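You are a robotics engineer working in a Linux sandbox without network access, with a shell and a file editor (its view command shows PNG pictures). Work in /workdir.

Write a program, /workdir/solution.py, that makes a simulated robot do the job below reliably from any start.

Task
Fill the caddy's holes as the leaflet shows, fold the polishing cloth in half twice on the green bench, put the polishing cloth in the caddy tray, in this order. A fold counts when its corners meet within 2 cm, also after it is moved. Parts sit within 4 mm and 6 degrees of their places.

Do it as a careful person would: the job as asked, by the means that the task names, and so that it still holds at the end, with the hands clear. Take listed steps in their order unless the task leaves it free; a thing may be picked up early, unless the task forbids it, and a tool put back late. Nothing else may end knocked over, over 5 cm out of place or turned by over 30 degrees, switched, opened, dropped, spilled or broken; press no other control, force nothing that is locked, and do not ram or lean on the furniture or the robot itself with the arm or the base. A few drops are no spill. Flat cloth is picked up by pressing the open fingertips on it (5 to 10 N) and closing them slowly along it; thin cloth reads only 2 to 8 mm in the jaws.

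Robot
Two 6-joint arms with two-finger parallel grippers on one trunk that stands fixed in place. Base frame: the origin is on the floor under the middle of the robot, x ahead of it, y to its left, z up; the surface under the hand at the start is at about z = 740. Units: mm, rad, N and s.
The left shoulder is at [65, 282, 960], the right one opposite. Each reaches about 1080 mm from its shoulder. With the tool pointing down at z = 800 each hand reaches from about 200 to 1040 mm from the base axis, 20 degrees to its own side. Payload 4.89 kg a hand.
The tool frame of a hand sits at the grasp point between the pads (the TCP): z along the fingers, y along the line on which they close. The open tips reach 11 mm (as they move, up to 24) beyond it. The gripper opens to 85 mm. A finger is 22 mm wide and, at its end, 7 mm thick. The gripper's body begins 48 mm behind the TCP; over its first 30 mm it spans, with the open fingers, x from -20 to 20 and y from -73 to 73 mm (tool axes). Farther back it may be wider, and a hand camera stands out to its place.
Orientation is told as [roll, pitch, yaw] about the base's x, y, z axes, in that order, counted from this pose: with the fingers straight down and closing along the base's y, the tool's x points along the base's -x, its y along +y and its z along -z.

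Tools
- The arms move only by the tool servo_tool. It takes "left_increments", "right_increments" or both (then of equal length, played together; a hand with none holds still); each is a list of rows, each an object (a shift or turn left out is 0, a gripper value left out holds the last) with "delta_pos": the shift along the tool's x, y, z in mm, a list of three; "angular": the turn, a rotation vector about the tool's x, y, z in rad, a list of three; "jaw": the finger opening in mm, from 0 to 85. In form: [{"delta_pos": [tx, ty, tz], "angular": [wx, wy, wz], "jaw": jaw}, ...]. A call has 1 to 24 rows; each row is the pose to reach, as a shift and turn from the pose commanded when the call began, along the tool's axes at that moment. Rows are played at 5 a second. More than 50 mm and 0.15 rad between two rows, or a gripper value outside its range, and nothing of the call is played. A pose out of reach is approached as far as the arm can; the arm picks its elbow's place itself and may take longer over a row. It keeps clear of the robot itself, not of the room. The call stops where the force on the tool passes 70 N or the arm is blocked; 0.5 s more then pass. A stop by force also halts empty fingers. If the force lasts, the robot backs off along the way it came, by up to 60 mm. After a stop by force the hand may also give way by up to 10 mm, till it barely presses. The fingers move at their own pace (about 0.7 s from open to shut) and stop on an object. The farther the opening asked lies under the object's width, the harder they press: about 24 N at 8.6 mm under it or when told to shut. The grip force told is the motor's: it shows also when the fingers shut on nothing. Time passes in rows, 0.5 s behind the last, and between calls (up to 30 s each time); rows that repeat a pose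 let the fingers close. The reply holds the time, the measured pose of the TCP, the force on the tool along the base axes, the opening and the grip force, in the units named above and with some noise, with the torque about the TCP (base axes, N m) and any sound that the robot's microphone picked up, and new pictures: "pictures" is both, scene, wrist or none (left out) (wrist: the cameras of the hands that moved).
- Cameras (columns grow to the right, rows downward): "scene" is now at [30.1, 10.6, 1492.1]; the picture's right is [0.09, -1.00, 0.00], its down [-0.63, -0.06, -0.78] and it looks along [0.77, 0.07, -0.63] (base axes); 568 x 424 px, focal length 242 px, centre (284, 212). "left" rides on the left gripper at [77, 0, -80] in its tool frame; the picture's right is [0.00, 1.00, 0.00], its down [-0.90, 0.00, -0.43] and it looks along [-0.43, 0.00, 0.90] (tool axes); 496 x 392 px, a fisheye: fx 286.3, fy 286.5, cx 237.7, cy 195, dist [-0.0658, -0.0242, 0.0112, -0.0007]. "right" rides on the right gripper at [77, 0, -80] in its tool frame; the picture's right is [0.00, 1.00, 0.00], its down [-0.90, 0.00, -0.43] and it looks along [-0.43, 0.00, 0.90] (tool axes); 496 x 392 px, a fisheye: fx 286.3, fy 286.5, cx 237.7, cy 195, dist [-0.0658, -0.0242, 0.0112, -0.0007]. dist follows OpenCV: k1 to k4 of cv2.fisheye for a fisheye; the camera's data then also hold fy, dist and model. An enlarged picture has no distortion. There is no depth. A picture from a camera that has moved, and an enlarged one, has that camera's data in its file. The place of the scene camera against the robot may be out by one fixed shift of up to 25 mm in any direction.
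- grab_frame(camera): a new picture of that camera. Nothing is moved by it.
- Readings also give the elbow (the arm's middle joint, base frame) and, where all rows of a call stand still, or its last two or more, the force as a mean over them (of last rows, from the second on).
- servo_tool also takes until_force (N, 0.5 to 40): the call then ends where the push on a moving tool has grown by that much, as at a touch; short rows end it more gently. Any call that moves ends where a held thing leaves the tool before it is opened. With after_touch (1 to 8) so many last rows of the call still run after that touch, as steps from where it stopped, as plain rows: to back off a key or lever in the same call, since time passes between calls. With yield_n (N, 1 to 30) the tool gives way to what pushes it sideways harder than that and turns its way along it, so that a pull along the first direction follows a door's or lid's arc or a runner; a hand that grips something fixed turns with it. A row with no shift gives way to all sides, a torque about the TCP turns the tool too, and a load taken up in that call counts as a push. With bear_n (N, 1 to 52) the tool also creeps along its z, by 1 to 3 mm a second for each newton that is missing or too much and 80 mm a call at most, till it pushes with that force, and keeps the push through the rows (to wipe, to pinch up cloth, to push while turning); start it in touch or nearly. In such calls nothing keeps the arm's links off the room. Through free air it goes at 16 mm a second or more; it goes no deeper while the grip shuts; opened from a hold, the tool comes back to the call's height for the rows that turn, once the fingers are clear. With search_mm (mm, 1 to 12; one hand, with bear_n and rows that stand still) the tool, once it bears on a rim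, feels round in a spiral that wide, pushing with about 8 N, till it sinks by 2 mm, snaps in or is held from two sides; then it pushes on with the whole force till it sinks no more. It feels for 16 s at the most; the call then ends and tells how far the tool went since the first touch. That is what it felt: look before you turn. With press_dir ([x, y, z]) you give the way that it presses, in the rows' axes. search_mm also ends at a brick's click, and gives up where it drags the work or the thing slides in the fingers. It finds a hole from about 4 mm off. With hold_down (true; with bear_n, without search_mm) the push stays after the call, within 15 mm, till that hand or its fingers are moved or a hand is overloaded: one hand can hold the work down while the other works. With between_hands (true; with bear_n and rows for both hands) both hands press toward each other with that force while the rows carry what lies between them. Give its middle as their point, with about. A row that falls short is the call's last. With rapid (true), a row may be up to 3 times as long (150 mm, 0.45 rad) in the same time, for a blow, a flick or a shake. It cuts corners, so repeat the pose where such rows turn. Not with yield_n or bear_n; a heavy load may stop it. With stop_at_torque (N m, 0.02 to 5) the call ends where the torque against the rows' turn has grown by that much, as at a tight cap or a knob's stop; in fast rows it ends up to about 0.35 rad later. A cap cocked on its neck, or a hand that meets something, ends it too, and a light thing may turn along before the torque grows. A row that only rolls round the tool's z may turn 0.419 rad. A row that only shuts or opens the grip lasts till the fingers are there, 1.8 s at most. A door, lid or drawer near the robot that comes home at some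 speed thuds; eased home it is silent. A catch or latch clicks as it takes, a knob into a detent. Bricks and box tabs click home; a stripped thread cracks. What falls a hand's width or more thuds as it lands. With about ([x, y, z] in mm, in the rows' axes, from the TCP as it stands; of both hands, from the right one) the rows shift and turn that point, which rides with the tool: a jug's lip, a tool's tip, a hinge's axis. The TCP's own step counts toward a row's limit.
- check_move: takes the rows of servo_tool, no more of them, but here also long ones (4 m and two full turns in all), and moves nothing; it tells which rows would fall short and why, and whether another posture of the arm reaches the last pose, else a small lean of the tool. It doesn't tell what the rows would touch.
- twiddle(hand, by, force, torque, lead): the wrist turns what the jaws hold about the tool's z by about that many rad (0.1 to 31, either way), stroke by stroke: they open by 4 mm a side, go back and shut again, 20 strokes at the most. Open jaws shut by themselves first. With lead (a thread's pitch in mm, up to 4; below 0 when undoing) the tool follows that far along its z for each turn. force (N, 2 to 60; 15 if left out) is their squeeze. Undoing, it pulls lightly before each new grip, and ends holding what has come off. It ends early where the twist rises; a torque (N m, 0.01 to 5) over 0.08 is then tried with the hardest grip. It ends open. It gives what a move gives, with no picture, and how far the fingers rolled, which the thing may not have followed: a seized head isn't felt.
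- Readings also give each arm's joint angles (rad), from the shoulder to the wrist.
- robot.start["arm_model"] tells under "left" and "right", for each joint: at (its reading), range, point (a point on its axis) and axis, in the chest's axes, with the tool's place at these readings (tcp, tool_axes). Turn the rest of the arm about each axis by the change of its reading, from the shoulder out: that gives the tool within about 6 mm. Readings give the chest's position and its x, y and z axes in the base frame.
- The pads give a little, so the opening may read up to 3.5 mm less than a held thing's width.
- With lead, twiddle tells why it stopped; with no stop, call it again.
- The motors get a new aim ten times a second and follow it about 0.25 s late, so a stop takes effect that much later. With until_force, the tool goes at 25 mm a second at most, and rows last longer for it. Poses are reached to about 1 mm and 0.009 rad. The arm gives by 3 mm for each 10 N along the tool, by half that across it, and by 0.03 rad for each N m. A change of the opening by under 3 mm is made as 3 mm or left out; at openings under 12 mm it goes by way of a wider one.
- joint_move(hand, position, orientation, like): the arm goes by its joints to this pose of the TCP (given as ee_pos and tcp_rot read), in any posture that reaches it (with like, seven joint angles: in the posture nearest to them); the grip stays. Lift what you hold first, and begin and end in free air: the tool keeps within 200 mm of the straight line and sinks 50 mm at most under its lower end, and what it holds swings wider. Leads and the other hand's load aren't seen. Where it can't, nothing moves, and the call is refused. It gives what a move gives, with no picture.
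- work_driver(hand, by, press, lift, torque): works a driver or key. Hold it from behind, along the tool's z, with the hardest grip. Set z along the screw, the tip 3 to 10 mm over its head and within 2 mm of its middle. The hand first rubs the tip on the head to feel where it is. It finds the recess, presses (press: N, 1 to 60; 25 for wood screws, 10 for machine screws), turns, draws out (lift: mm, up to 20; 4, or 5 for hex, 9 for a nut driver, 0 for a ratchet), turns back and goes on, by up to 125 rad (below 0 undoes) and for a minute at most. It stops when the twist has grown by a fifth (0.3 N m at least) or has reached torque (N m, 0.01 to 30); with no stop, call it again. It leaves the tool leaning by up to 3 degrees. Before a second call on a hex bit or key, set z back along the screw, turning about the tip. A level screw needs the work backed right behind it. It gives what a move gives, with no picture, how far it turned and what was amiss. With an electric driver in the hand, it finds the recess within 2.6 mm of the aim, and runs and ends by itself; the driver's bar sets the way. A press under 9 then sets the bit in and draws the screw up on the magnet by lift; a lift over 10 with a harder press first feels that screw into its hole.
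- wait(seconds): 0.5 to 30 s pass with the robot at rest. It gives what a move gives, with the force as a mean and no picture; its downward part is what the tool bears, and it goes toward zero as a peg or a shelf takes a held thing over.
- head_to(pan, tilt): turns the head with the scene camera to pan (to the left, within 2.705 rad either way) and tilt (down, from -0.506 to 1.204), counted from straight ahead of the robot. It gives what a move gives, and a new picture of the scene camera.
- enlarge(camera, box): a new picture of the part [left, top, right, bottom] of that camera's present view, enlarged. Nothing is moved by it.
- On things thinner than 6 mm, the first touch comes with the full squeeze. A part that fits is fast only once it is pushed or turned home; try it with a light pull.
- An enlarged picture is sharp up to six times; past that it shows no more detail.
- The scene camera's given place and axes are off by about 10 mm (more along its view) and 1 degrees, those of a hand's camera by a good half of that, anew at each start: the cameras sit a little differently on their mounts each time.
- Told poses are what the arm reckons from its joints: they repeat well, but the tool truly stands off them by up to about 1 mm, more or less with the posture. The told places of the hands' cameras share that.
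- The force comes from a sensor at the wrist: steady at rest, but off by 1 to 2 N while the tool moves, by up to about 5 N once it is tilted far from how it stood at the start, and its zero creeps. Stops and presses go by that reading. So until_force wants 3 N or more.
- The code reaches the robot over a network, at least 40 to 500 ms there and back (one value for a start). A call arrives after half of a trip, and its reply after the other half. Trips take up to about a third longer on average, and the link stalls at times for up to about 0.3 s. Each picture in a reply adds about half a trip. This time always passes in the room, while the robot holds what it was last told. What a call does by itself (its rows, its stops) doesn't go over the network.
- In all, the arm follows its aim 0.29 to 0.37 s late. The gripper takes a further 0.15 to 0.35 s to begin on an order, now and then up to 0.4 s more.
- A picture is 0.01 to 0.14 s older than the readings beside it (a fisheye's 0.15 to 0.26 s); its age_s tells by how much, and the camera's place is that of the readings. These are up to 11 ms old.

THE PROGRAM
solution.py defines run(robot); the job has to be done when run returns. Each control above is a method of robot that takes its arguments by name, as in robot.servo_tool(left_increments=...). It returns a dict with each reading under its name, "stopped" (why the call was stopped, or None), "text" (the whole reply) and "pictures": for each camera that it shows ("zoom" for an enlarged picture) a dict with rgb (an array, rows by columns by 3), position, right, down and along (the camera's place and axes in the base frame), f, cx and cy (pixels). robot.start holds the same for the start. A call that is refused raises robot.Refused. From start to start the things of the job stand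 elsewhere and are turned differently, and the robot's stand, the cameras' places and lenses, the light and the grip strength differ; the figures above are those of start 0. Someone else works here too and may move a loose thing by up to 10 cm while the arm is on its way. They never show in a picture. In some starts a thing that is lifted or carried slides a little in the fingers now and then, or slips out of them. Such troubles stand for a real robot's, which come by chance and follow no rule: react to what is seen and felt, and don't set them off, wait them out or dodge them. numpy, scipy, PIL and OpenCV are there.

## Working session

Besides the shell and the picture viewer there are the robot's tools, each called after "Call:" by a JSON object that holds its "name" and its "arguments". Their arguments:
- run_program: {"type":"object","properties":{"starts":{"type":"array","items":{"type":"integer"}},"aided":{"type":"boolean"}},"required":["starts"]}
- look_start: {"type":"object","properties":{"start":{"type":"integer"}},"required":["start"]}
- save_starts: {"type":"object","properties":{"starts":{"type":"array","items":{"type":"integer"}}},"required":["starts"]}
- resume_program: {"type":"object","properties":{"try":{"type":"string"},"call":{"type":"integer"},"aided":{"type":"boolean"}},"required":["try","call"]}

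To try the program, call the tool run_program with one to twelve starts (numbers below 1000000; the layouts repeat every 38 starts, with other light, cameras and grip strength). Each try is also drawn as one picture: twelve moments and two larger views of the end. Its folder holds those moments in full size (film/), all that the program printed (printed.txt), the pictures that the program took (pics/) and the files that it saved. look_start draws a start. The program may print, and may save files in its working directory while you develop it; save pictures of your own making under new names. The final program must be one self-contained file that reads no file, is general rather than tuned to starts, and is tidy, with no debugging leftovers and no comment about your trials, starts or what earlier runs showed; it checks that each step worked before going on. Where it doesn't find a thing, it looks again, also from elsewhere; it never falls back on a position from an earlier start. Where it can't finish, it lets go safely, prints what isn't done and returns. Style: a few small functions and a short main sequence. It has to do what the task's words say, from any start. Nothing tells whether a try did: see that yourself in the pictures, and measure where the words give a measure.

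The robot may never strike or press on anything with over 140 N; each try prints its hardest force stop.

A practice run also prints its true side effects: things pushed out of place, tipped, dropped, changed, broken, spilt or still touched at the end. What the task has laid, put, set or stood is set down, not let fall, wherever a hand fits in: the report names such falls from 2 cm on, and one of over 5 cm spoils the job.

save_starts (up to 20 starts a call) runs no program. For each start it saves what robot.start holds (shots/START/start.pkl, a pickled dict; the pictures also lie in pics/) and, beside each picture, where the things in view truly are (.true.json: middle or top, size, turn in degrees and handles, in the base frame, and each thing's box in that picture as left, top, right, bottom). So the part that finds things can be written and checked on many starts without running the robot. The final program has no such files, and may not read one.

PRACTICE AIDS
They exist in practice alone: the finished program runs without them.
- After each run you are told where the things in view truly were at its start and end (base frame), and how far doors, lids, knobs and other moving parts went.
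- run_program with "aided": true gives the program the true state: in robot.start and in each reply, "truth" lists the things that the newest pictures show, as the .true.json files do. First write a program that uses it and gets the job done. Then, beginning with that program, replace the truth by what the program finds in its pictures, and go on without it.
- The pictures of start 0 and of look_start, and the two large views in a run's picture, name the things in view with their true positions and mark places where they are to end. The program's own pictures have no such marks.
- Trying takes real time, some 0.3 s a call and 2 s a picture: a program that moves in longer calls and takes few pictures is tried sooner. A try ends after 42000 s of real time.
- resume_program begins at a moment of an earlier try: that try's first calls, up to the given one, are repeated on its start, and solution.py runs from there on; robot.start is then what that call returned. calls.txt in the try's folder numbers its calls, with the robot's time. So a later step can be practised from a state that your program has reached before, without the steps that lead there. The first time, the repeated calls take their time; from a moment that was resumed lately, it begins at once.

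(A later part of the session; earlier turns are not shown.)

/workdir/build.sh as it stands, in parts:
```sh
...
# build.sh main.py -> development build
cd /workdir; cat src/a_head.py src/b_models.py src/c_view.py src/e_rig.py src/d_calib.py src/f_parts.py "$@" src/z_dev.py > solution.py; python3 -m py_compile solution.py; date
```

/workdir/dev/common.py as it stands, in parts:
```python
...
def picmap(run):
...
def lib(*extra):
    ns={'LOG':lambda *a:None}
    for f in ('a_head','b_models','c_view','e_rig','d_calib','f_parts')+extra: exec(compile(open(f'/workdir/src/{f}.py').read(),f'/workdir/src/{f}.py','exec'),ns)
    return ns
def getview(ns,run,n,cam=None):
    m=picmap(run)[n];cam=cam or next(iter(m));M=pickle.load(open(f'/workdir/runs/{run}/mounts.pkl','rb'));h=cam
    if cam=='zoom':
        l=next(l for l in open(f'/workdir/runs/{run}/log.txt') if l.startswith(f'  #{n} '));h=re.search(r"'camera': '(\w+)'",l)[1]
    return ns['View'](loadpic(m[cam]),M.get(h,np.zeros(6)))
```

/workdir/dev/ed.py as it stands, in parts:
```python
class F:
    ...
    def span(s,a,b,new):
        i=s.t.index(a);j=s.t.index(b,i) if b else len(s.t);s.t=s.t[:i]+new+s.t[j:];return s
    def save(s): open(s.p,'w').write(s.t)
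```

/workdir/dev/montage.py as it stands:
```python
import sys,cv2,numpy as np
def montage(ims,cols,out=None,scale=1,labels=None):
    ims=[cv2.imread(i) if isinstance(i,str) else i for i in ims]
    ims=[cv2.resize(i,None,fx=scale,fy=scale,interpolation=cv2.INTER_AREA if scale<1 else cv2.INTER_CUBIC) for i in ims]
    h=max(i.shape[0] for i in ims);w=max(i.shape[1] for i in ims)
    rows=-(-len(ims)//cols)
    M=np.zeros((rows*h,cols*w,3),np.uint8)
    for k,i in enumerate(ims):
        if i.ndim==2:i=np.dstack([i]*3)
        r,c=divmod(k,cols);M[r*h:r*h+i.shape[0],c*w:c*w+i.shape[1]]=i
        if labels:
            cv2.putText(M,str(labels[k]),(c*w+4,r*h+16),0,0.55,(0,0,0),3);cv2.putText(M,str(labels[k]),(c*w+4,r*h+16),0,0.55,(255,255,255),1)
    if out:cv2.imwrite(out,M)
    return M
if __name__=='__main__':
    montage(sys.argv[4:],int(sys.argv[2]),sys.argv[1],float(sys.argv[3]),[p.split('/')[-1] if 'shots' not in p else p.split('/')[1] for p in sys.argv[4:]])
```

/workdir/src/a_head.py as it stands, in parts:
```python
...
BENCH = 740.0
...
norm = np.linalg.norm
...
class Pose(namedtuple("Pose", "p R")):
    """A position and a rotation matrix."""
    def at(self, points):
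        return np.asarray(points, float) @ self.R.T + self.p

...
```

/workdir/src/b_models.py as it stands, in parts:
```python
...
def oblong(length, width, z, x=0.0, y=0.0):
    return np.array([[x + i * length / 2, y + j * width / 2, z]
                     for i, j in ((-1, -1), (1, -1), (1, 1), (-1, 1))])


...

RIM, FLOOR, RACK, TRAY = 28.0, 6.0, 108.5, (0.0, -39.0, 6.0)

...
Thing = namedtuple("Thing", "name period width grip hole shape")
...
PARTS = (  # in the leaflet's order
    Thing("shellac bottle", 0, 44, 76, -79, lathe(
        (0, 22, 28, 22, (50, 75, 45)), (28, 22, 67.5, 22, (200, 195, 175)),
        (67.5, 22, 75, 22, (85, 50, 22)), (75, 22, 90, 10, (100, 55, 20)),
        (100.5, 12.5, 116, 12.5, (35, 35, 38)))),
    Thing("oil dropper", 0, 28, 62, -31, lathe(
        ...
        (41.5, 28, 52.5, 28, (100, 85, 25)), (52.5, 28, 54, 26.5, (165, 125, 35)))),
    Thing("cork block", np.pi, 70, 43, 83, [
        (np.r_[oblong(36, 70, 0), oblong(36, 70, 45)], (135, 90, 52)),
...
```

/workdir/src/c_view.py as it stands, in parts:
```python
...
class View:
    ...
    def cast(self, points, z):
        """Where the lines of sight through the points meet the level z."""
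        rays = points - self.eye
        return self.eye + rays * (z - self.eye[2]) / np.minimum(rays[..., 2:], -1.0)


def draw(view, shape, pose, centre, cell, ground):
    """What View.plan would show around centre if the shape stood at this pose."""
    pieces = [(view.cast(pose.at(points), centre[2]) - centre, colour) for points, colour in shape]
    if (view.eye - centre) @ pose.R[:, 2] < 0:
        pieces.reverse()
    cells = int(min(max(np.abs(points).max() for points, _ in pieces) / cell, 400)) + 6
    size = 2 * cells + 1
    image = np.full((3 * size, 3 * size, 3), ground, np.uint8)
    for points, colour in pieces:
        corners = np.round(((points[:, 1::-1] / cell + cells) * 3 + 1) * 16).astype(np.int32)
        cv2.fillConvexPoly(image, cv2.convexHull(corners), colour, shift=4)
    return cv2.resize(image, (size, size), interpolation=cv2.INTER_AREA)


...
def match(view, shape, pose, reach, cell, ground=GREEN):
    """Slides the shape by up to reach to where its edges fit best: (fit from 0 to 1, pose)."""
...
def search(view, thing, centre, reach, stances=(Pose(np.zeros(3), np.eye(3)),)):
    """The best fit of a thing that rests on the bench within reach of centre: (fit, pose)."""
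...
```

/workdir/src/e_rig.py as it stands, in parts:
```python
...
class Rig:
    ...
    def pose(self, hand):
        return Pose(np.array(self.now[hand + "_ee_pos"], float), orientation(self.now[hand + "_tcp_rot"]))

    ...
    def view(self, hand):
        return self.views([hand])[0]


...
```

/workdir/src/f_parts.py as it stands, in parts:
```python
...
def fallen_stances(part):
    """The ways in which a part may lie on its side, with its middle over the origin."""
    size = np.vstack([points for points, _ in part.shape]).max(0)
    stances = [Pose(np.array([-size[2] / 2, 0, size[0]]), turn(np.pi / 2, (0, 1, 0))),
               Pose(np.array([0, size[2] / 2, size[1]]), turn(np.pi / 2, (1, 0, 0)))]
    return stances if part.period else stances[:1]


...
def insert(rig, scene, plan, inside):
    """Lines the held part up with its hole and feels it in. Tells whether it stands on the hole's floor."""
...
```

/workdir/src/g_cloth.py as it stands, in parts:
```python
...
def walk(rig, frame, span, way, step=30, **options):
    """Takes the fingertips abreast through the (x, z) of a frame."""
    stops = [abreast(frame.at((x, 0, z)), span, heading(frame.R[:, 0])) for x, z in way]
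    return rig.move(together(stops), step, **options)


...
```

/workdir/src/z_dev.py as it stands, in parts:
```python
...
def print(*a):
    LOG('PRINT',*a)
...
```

View /workdir/view/a.png

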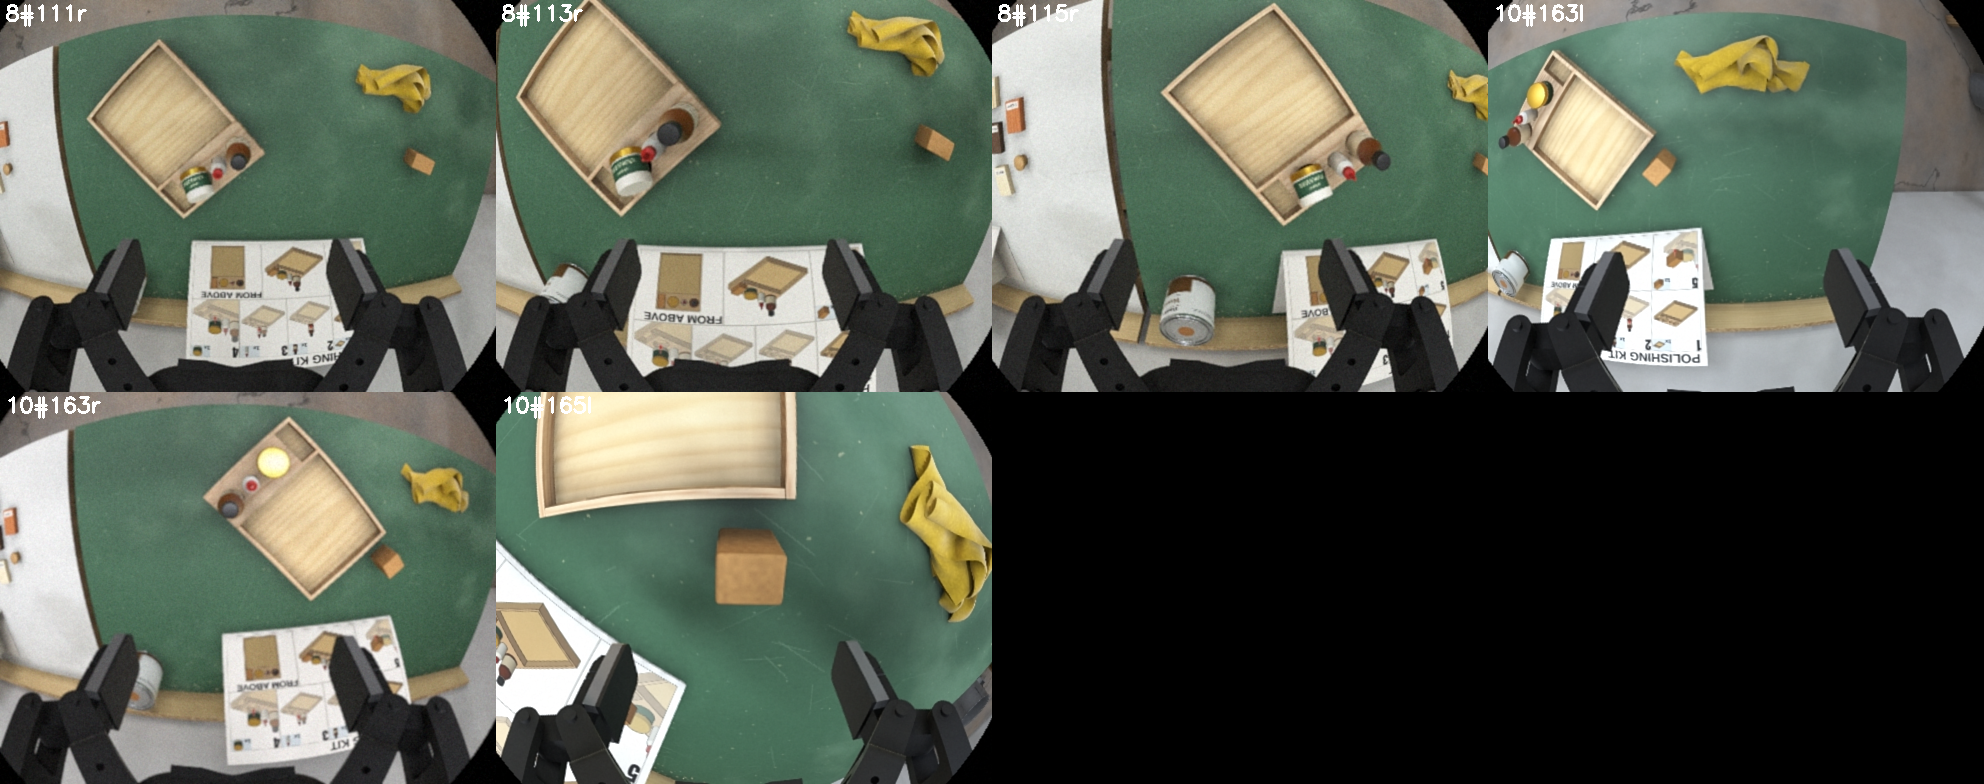

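```bash
cd /workdir && cat > dev/slips.py <<'E'
import sys,glob,re,ast,numpy as np
N=0
for f in sorted(glob.glob('/workdir/runs/0*_start*/log.txt')):
    run=f.split('/')[3]
    if run[:3]<sys.argv[1]: continue
    T={};part=None;n=0;z=0;has=0
    for l in open(f):
        if m:=re.match(r'  #(\d+) ',l):
            n=int(m[1])
            if q:=re.search(r' [LR]\d+ \[([^\]]*)\]',l): z=float(q[1].split()[2])
        if m:=re.match(r'      TRUE (shellac bottle|oil dropper|beeswax jar|cork block|polishing caddy) (\[.*\]) (\S+) (\S+)',l): T[m[1]]=(np.array(ast.literal_eval(m[2])),m[3],m[4])
        if l.startswith('plan'): part=' '.join(l.split()[1:3]);has=1
        if l.startswith('SITE'): break
        if l.startswith('PRINT') and ('left the tool' in l or 'slipped' in l) and part in T:
            c,a,_=T['polishing caddy'];a=np.radians(float(a));d=T[part][0]-c
            loc=np.array([d[0]*np.cos(a)+d[1]*np.sin(a),-d[0]*np.sin(a)+d[1]*np.cos(a)])
            print(run,n,part.split()[1],'handz',round(z-740),'z',T[part][0][2]-740,'tilt',T[part][2],'gap',round((np.abs(loc)-(110,151)).max()))
    N+=has
print(N)
E
python3 dev/slips.py 020
```

```text
029_start0 40 dropper handz 98 z 14.0 tilt 90 gap 199
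029_start0 103 jar handz 126 z 27.0 tilt 0 gap 177
029_start2 68 jar handz 176 z 27.0 tilt 0 gap 134
029_start3 91 block handz 120 z 39.0 tilt 20 gap -46
029_start4 90 block handz 123 z 22.0 tilt 0 gap 212
029_start9 90 block handz 123 z 22.0 tilt 0 gap 355
038_start14 57 jar handz 127 z 27.0 tilt 0 gap 280
038_start8 40 dropper handz 195 z 14.0 tilt 90 gap 41
050_start19 36 bottle handz 145 z 58.0 tilt 0 gap 282
050_start19 69 dropper handz 194 z 20.0 tilt 83 gap 163
050_start19 86 dropper handz 110 z 14.0 tilt 90 gap 157
050_start19 101 dropper handz 88 z 14.0 tilt 90 gap 155
050_start19 161 jar handz 158 z 27.0 tilt 0 gap 140
050_start2 21 bottle handz 149 z 58.0 tilt 0 gap 403
050_start2 71 jar handz 150 z 27.0 tilt 0 gap 188
050_start2 86 jar handz 140 z 27.0 tilt 0 gap 186
050_start9 21 bottle handz 160 z 58.0 tilt 0 gap 258
061_start24 58 jar handz 177 z 27.0 tilt 0 gap 121
061_start30 73 jar handz 178 z 27.0 tilt 0 gap 75
063_start36 77 block handz 122 z 22.0 tilt 0 gap 81
067_start1 71 jar handz 115 z 27.0 tilt 0 gap 356
067_start1 86 jar handz 116 z 27.0 tilt 0 gap 336
067_start1 102 jar handz 114 z 27.0 tilt 0 gap 216
067_start9 59 jar handz 178 z 27.0 tilt 0 gap 109
070_start10 76 block handz 121 z 18.0 tilt 90 gap 141
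070_start10 157 block handz 120 z 35.0 tilt 90 gap 47
070_start17 23 bottle handz 118 z 58.0 tilt 0 gap 115
070_start17 39 bottle handz 122 z 58.0 tilt 0 gap 72
070_start17 123 block handz 120 z 22.0 tilt 0 gap 68
070_start19 21 bottle handz 141 z 58.0 tilt 0 gap 582
070_start19 36 bottle handz 140 z 58.0 tilt 0 gap 582
070_start8 21 bottle handz 121 z 58.0 tilt 1 gap 122
070_start8 74 jar handz 70 z 27.0 tilt 0 gap 270
070_start8 105 jar handz 134 z 43.0 tilt 124 gap -40
74
```

```bash
cd /workdir && cat > dev/blk.py <<'E'
import sys;sys.path.insert(0,'/workdir/dev')
from common import *
import ast
NS=lib('g_cloth');globals().update(NS)
B=PARTS[3];ST=[Pose(np.zeros(3),np.eye(3))]+fallen_stances(B)
for run,top in (('070_start10',170),('070_start17',150),('070_start18',110),('067_start2',90)):
    m=picmap(run);T=None;out=[]
    for l in open(f'/workdir/runs/{run}/log.txt'):
        if q:=re.match(r'      TRUE cork block (\[.*\]) (\S+) (\S+)',l): T=np.array(ast.literal_eval(q[1]))
        if (q:=re.match(r'  #(\d+) ',l)) and int(q[1]) in m and 11<int(q[1])<top and T[2] in (762,758,775):
            n=int(q[1]);vs=[getview(NS,run,n,c) for c in m[n]]
            if len(vs)==1 and norm(vs[0].eye-T)>330: continue
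            f=[max(search(v,B,T,10,[s])[0] for v in vs) for s in ST]
            out.append(f'#{n}{"S" if len(vs)>1 else "c"}{ {762:0,758:1,775:2}[T[2]]}:'+'/'.join(f'{100*x:.0f}' for x in f))
    print(run,*out)
E
time python3 dev/blk.py
```

```text
070_start10 #12S0:98/77/81 #14c0:95/59/65 #16c0:95/59/61 #18c0:93/64/45 #29S0:98/78/81 #31c0:95/57/45 #33c0:94/56/45 #35c0:80/46/39 #48S0:98/78/81 #50c0:96/65/61 #52c0:95/66/57 #54c0:36/68/45 #66S0:98/78/81 #68c0:91/53/44 #70c0:88/57/45 #72c0:73/69/46 #82S1:84/88/71 #84c1:78/59/49 #86c1:76/60/48 #88c1:52/66/48 #115S1:84/89/70 #117c1:79/59/48 #119c1:76/60/48 #121c1:69/58/43 #129S1:79/86/75 #131c1:79/58/49 #133c1:77/60/48 #135c1:52/65/48 #163S2:68/74/88 #165c2:48/49/82
070_start17 #12S0:95/81/64 #18c0:67/56/40 #29S0:95/81/63 #35c0:67/54/39 #45S0:95/81/63 #63S0:95/81/64 #65c0:39/40/36 #67c0:43/42/39 #69c0:23/26/15 #77S0:96/80/63 #95S0:96/81/64 #97c0:68/66/47 #99c0:51/52/42 #101c0:48/38/30 #113S0:95/80/62 #115c0:91/69/43 #117c0:88/72/44 #119c0:77/79/53 #129S0:99/74/63 #131c0:92/49/42 #133c0:90/51/42 #135c0:72/58/44
070_start18 #12S0:98/81/49 #30S0:98/82/49 #34c0:38/34/33 #36c0:32/31/33 #48S0:99/82/50 #50c0:95/83/40 #52c0:94/79/44 #54c0:84/68/32 #66S0:99/81/49 #68c0:93/67/37 #70c0:90/72/40 #72c0:79/81/43 #81S0:97/77/79 #83c0:88/75/47 #85c0:95/62/46 #91S0:98/75/80 #93c0:85/76/48 #95c0:79/81/48 #97c0:63/82/50
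067_start2 #12S0:96/75/84 #23c0:95/58/61 #30S0:96/75/84 #32c0:94/60/53 #34c0:96/63/49 #36c0:94/64/63 #41c0:58/55/48 #49S0:96/75/84 #51c0:32/19/17 #53c0:34/34/33 #55c0:44/33/23 #60c0:14/34/25 #68S0:96/75/84 #71c0:95/62/50 #73c0:94/62/45 #75c0:84/63/43
real	2m41.064s
user	2m41.003s
sys	0m6.569s
```

```bash
cd /workdir && cp src/f_parts.py old/f_parts_v3.py; cp src/c_view.py old/c_view_v1.py; cp src/b_models.py old/b_models_v1.py; python3 - <<'E'
import sys;sys.path.insert(0,'dev');from ed import F
F('b_models.py').span('''    Thing("cork block"''','''
)
''','''    Thing("cork block", np.pi, 70, 43, 83, block_shape()),''').rep('''RIM, FLOOR, RACK, TRAY =''','''def block_shape():
    """The cork block, and its faces, of which the upper one shows lighter."""
    corners = np.r_[oblong(36, 70, 0), oblong(36, 70, 45)]
    return [(corners, (135, 90, 52))] + [(corners[axis == end], (195, 140, 88)) for axis in corners.T for end in set(axis)]


RIM, FLOOR, RACK, TRAY =''').save()
F('c_view.py').rep('''    pieces = [(view.cast(pose.at(points), centre[2]) - centre, colour) for points, colour in shape]
    if (view.eye - centre) @ pose.R[:, 2] < 0:
        pieces.reverse()
''','''    pieces = [(pose.at(points), colour) for points, colour in shape]
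    solids = [(points, colour) for points, colour in pieces if np.ptp(points[:, 2]) > 1 and len(points) > 4]
    tops = [(points, colour) for points, colour in pieces if np.ptp(points[:, 2]) < 1 and points[0, 2] > BENCH + 1]
    if (view.eye - centre) @ pose.R[:, 2] < 0:
        solids.reverse()
    pieces = [(view.cast(points, centre[2]) - centre, colour) for points, colour in solids + tops]
''').rep('points[0, 2] > BENCH + 1]','points[0, 2] > foot + 1]').rep('''    tops = [''','''    foot = solids[0][0][:, 2].min()
    tops = [''').save()
E
sed -n '/^def draw/,/^def edges/p' src/c_view.py; sed -n '/^def locate/,/^def survey/p' src/f_parts.py | head -6
```

```text
def draw(view, shape, pose, centre, cell, ground):
    """What View.plan would show around centre if the shape stood at this pose."""
    pieces = [(pose.at(points), colour) for points, colour in shape]
    solids = [(points, colour) for points, colour in pieces if np.ptp(points[:, 2]) > 1 and len(points) > 4]
    foot = solids[0][0][:, 2].min()
    tops = [(points, colour) for points, colour in pieces if np.ptp(points[:, 2]) < 1 and points[0, 2] > foot + 1]
    if (view.eye - centre) @ pose.R[:, 2] < 0:
        solids.reverse()
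    pieces = [(view.cast(points, centre[2]) - centre, colour) for points, colour in solids + tops]
    cells = int(min(max(np.abs(points).max() for points, _ in pieces) / cell, 400)) + 6
    size = 2 * cells + 1
    image = np.full((3 * size, 3 * size, 3), ground, np.uint8)
    for points, colour in pieces:
        corners = np.round(((points[:, 1::-1] / cell + cells) * 3 + 1) * 16).astype(np.int32)
        cv2.fillConvexPoly(image, cv2.convexHull(corners), colour, shift=4)
    return cv2.resize(image, (size, size), interpolation=cv2.INTER_AREA)


def edges(image):
def locate(views, part, caddy, last):
    """A part's pose in its hole or on the bench, or None. If it was felt to go in, a poorer sight will do."""
    place = hole(part, caddy)
    showing = [(np.maximum(points, (-np.inf, -np.inf, RIM - FLOOR)), colour) for points, colour in part.shape]
    fit, pose = best_fit(match(view, showing, place, 12, 1.5, ground) for view in views for ground in (WOOD, GREEN))
    fit *= norm(pose.p - place.p) < 7
```

```bash
cd /workdir && ls && ls src dev old && wc -l src/*.py && cat build.sh
```

```text
__pycache__
build.sh
dev
last.sh
lg.sh
old
pics
runs
shots
solution.py
src
start0
view
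zl.sh
zs.sh
dev:
blk.py
cal.py
cfit.py
cl.py
common.py
corn.py
crumple.py
diag.py
ed.py
f1.py
f2.py
fix007.pkl
folds.py
grip.py
inserts.py
layouts.py
meas.py
meas2.py
montage.py
my.py
offs.py
over.py
peer.py
pick.py
pinches.py
plans.py
prof.py
seat.py
show.py
sites.py
slips.py
story.py
t1.py
t_search.py

old:
b_models_v1.py
c_view_v1.py
e_rig_v12.py
f_parts_v1.py
f_parts_v2.py
f_parts_v3.py
g_cloth_067.py
g_cloth_v1.py
g_cloth_v10.py
g_cloth_v11.py
g_cloth_v12.py
g_cloth_v13.py
g_cloth_v2.py
g_cloth_v3.py
g_cloth_v4.py
g_cloth_v5.py
g_cloth_v6.py
g_cloth_v7.py
g_cloth_v8.py
g_cloth_v9.py
src1
x_flip.py

src:
a_head.py
b_models.py
c_view.py
d_calib.py
e1.py
e2.py
e_rig.py
exp_base.py
f_parts.py
g_cloth.py
x1.py
x2.py
x3.py
x4.py
x5.py
x6.py
x_base.py
y_main.py
z_dev.py
   71 src/a_head.py
   59 src/b_models.py
  132 src/c_view.py
   66 src/d_calib.py
   20 src/e1.py
   22 src/e2.py
  175 src/e_rig.py
   70 src/exp_base.py
  299 src/f_parts.py
  547 src/g_cloth.py
    7 src/x1.py
   17 src/x2.py
   27 src/x3.py
   37 src/x4.py
   19 src/x5.py
   31 src/x6.py
   35 src/x_base.py
    9 src/y_main.py
   92 src/z_dev.py
 1735 total
#!/bin/bash
# build.sh main.py -> development build
cd /workdir; cat src/a_head.py src/b_models.py src/c_view.py src/e_rig.py src/d_calib.py src/f_parts.py "$@" src/z_dev.py > solution.py; python3 -m py_compile solution.py; date
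```

```bash
cd /workdir && cat src/a_head.py src/b_models.py src/c_view.py
```

```text
"""Packs the polishing kit: four parts go into the caddy's holes, then the cloth is spread,
folded twice and laid in the tray. Lengths are in mm, angles in rad, in the base frame."""
import contextlib
import itertools
from collections import namedtuple

import cv2
import numpy as np
from scipy.ndimage import gaussian_filter1d
from scipy.optimize import least_squares
from scipy.spatial.transform import Rotation

BENCH = 740.0
HANDS = ("left", "right")
SIDE = {"left": 1, "right": -1}
UP = np.array([0.0, 0.0, 1.0])
norm = np.linalg.norm


class Trouble(Exception):
    """A step did not work."""


# ---------------------------------------------------------------- geometry

class Pose(namedtuple("Pose", "p R")):
    """A position and a rotation matrix."""

    def at(self, points):
        return np.asarray(points, float) @ self.R.T + self.p

    def local(self, points):
        return (points - self.p) @ self.R

    def shifted(self, by):
        return Pose(self.p + by, self.R)


def joined(outer, inner):
    return Pose(outer.at(inner.p), outer.R @ inner.R)


def relative(outer, pose):
    return Pose(outer.local(pose.p), outer.R.T @ pose.R)


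def turn(angle, axis=UP):
    return Rotation.from_rotvec(angle * np.asarray(axis, float)).as_matrix()


def xyz(point, z=0.0):
    return np.array([point[0], point[1], z], float)


def unit(v):
    return v / (norm(v, axis=-1, keepdims=True) + 1e-9)


def heading(v):
    return np.arctan2(v[1], v[0])


def wrap(angle):
    return (angle + np.pi) % (2 * np.pi) - np.pi


def tool(point, yaw=0.0, pitch=0.0):
    """A hand's pose. With no yaw and pitch the fingers point down and close along y."""
    return Pose(np.array(point, float), turn(yaw) @ turn(np.pi + pitch, (0, 1, 0)))


# ---------------------------------------------------------------- what the things look like
# A shape is a list of convex pieces, each with its colour; its origin is the middle of its foot.

GREEN, WOOD = (70, 110, 85), (205, 175, 140)


def ring(radius, z, x=0.0, y=0.0):
    a = np.linspace(0, 2 * np.pi, 48, endpoint=False)
    return np.c_[x + radius * np.cos(a), y + radius * np.sin(a), np.full(len(a), z)]


def oblong(length, width, z, x=0.0, y=0.0):
    return np.array([[x + i * length / 2, y + j * width / 2, z]
                     for i, j in ((-1, -1), (1, -1), (1, 1), (-1, 1))])


def lathe(*bands):
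    """A round shape from bands (lower z, its radius, upper z, its radius, colour)."""
    return [(np.r_[ring(r0, z0), ring(r1, z1)], colour) for z0, r0, z1, r1, colour in bands]


def caddy_shape():
    """The outer box, the tray's floor, the rims, the rack and the rack's four holes."""
    shade = (120, 95, 68)
    pieces = [(np.r_[oblong(220, 303, 0), oblong(220, 303, RIM)], shade),
              (oblong(204, 209, FLOOR, y=TRAY[1]), (175, 155, 115)),
              (oblong(220, 8, RIM, y=-147.5), WOOD), (oblong(220, 86, RIM, y=RACK), WOOD)]
    pieces += [(oblong(8, 303, RIM, x), WOOD) for x in (-106, 106)]
    pieces += [(ring(radius, RIM, x, RACK), shade) for radius, x in ((23, -79), (15, -31), (28, 24))]
    return pieces + [(oblong(38, 72, RIM, 83, RACK), shade)]


def block_shape():
    """The cork block, and its faces, of which the upper one shows lighter."""
    corners = np.r_[oblong(36, 70, 0), oblong(36, 70, 45)]
    return [(corners, (135, 90, 52))] + [(corners[axis == end], (195, 140, 88)) for axis in corners.T for end in set(axis)]


RIM, FLOOR, RACK, TRAY = 28.0, 6.0, 108.5, (0.0, -39.0, 6.0)

# period: the turn after which a thing looks the same again (0 if it is round); width: between
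# the jaws; grip: the height at which it is held; hole: its place along the caddy's rack.
Thing = namedtuple("Thing", "name period width grip hole shape")
CADDY = Thing("caddy", 2 * np.pi, None, None, None, caddy_shape())
PARTS = (  # in the leaflet's order
    Thing("shellac bottle", 0, 44, 76, -79, lathe(
        (0, 22, 28, 22, (50, 75, 45)), (28, 22, 67.5, 22, (200, 195, 175)),
        (67.5, 22, 75, 22, (85, 50, 22)), (75, 22, 90, 10, (100, 55, 20)),
        (100.5, 12.5, 116, 12.5, (35, 35, 38)))),
    Thing("oil dropper", 0, 28, 62, -31, lathe(
        (0, 14, 61.5, 14, (180, 185, 185)), (61.5, 14, 72, 8, (190, 195, 195)),
        (71.5, 8.5, 83.5, 8.5, (150, 35, 35)), (83.5, 3.5, 102, 2, (140, 28, 28)))),
    Thing("beeswax jar", 0, 56, 50, 24, lathe(
        (0, 27, 11.5, 27, (140, 150, 140)), (11.5, 27, 41.5, 27, (28, 65, 45)),
        (41.5, 28, 52.5, 28, (100, 85, 25)), (52.5, 28, 54, 26.5, (165, 125, 35)))),
    Thing("cork block", np.pi, 70, 43, 83, block_shape()),
)


# ---------------------------------------------------------------- pictures

class View:
    """A picture and its camera, whose pose is corrected by a shift and a turn of its mount."""

    def __init__(self, picture, mount=np.zeros(6)):
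        self.picture, self.rgb = picture, picture["rgb"]
        told = np.array([picture["right"], picture["down"], picture["along"]])
        self.eye = picture["position"] + mount[:3] @ told
        self.axes = turn(1.0, mount[3:]) @ told

    def pixels(self, points):
        x, y, z = np.moveaxis((points - self.eye) @ self.axes.T, -1, 0)
        lens = self.picture
        if lens.get("model") == "fisheye":
            r = np.hypot(x, y) + 1e-9
            angle = np.arctan2(r, z)
            scale = angle * np.polyval([*lens["dist"][::-1], 1], angle ** 2) / r
        else:
            scale = 1 / np.maximum(z, 1.0)
        return np.stack([lens["cx"] + lens["f"] * x * scale,
                         lens["cy"] + lens.get("fy", lens["f"]) * y * scale], -1)

    def plan(self, centre, cells, cell, image=None):
        """The picture cast onto the level plane around centre; rows run along x, columns along y."""
        image = self.rgb if image is None else image
        coarser = cell * self.picture["f"] / norm(centre - self.eye)
        if coarser > 1.3:
            image = cv2.GaussianBlur(image, None, 0.4 * coarser)
        x, y = np.mgrid[-cells:cells + 1, -cells:cells + 1] * cell
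        where = self.pixels(centre + np.dstack([x, y, 0 * x])).astype(np.float32)
        return cv2.remap(image, where, None, cv2.INTER_LINEAR)

    def cast(self, points, z):
        """Where the lines of sight through the points meet the level z."""
        rays = points - self.eye
        return self.eye + rays * (z - self.eye[2]) / np.minimum(rays[..., 2:], -1.0)


def draw(view, shape, pose, centre, cell, ground):
    """What View.plan would show around centre if the shape stood at this pose."""
    pieces = [(pose.at(points), colour) for points, colour in shape]
    solids = [(points, colour) for points, colour in pieces if np.ptp(points[:, 2]) > 1 and len(points) > 4]
    foot = solids[0][0][:, 2].min()
    tops = [(points, colour) for points, colour in pieces if np.ptp(points[:, 2]) < 1 and points[0, 2] > foot + 1]
    if (view.eye - centre) @ pose.R[:, 2] < 0:
        solids.reverse()
    pieces = [(view.cast(points, centre[2]) - centre, colour) for points, colour in solids + tops]
    cells = int(min(max(np.abs(points).max() for points, _ in pieces) / cell, 400)) + 6
    size = 2 * cells + 1
    image = np.full((3 * size, 3 * size, 3), ground, np.uint8)
    for points, colour in pieces:
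        corners = np.round(((points[:, 1::-1] / cell + cells) * 3 + 1) * 16).astype(np.int32)
        cv2.fillConvexPoly(image, cv2.convexHull(corners), colour, shift=4)
    return cv2.resize(image, (size, size), interpolation=cv2.INTER_AREA)


def edges(image):
    """Colour gradients, about 1 long at any clear edge whatever the light."""
    level = cv2.GaussianBlur(np.log(image.astype(np.float32) + 15), None, 1.0)
    level -= 0.6 * level.mean(2, keepdims=True)
    slopes = [cv2.Sobel(level, -1, i, 1 - i, scale=0.125) for i in (0, 1)]
    size = np.sqrt((slopes[0] ** 2 + slopes[1] ** 2).sum(2, keepdims=True) + 0.04 ** 2)
    return [slope / size for slope in slopes]


def summit(before, best, after):
    """The offset of a parabola's top from the middle one of three values."""
    return np.clip(0.5 * (after - before) / max(2 * best - before - after, 1e-6), -1, 1)


def match(view, shape, pose, reach, cell, ground=GREEN):
    """Slides the shape by up to reach to where its edges fit best: (fit from 0 to 1, pose)."""
    centre = pose.at(np.mean([points.mean(0) for points, _ in shape], 0) * UP)
    model = edges(draw(view, shape, pose, centre, cell, ground))
    steps = int(reach / cell) + 1
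    seen = edges(view.plan(centre, len(model[0]) // 2 + steps, cell))
    shown = view.plan(centre, len(model[0]) // 2, cell, np.ones(view.rgb.shape[:2], np.float32))
    weight = np.square(model).sum((0, 3))
    fit = sum(cv2.matchTemplate(a, b, cv2.TM_CCORR) for a, b in zip(seen, model))
    fit /= max((weight * shown).sum(), 0.6 * weight.sum())
    i, j = np.add(np.unravel_index(fit[1:-1, 1:-1].argmax(), (2 * steps - 1,) * 2), 1)
    best = np.array([i + summit(*fit[i - 1:i + 2, j]), j + summit(*fit[i, j - 1:j + 2])])
    return float(fit[i, j]), pose.shifted(xyz((best - steps) * cell))


def best_fit(fits):
    return max(fits, key=lambda fit: fit[0])


def spun(pose, angle, axis=UP, pivot=(0, 0, 0)):
    """The pose turned about one of its own points."""
    R = turn(angle, axis) @ pose.R
    return Pose(pose.at(pivot) - R @ pivot, R)


def upright(pose):
    return pose.R[2, 2] > 0.9


def refine(view, thing, pose, cells, ground=GREEN):
    """Fits place and turn on ever finer grids: (fit, pose)."""
    points = np.vstack([points for points, _ in thing.shape])
    middle = (0, 0, points[:, 2].max() / 2)
    for cell in cells:
        if thing.period or not upright(pose):
            step = 1.5 * cell / norm(points - middle, axis=1).max()
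            fits = [match(view, thing.shape, spun(pose, k * step, UP, middle), 4 * cell, cell, ground)
                    for k in range(-2, 3)]
            k = 1 + int(np.argmax([fit for fit, _ in fits[1:-1]]))
            rest = summit(*[fit for fit, _ in fits[k - 1:k + 2]])
            pose = spun(fits[k][1], rest * step, UP, middle)
        fit, pose = match(view, thing.shape, pose, 4 * cell, cell, ground)
    return fit, pose


def search(view, thing, centre, reach, stances=(Pose(np.zeros(3), np.eye(3)),)):
    """The best fit of a thing that rests on the bench within reach of centre: (fit, pose)."""
    cell, tile, step = (7, 300, 6) if thing is CADDY else (3, 130, 15)
    count = round(reach / tile)
    fits = []
    for i, j in itertools.product(range(-count, count + 1), repeat=2):
        spot = xyz(centre, BENCH) + (i * tile, j * tile, 0)
        for stance in stances:
            period = thing.period if upright(stance) else thing.period or 2 * np.pi
            for yaw in np.arange(0, period + 1e-6, np.radians(step)):
                pose = Pose(spot + turn(yaw) @ stance.p, turn(yaw) @ stance.R)
                fits.append(match(view, thing.shape, pose, tile / 2 + cell, cell))
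    fits.sort(key=lambda fit: -fit[0])
    return best_fit(refine(view, thing, pose, (cell, cell / 2)) for _, pose in fits[:6])
```

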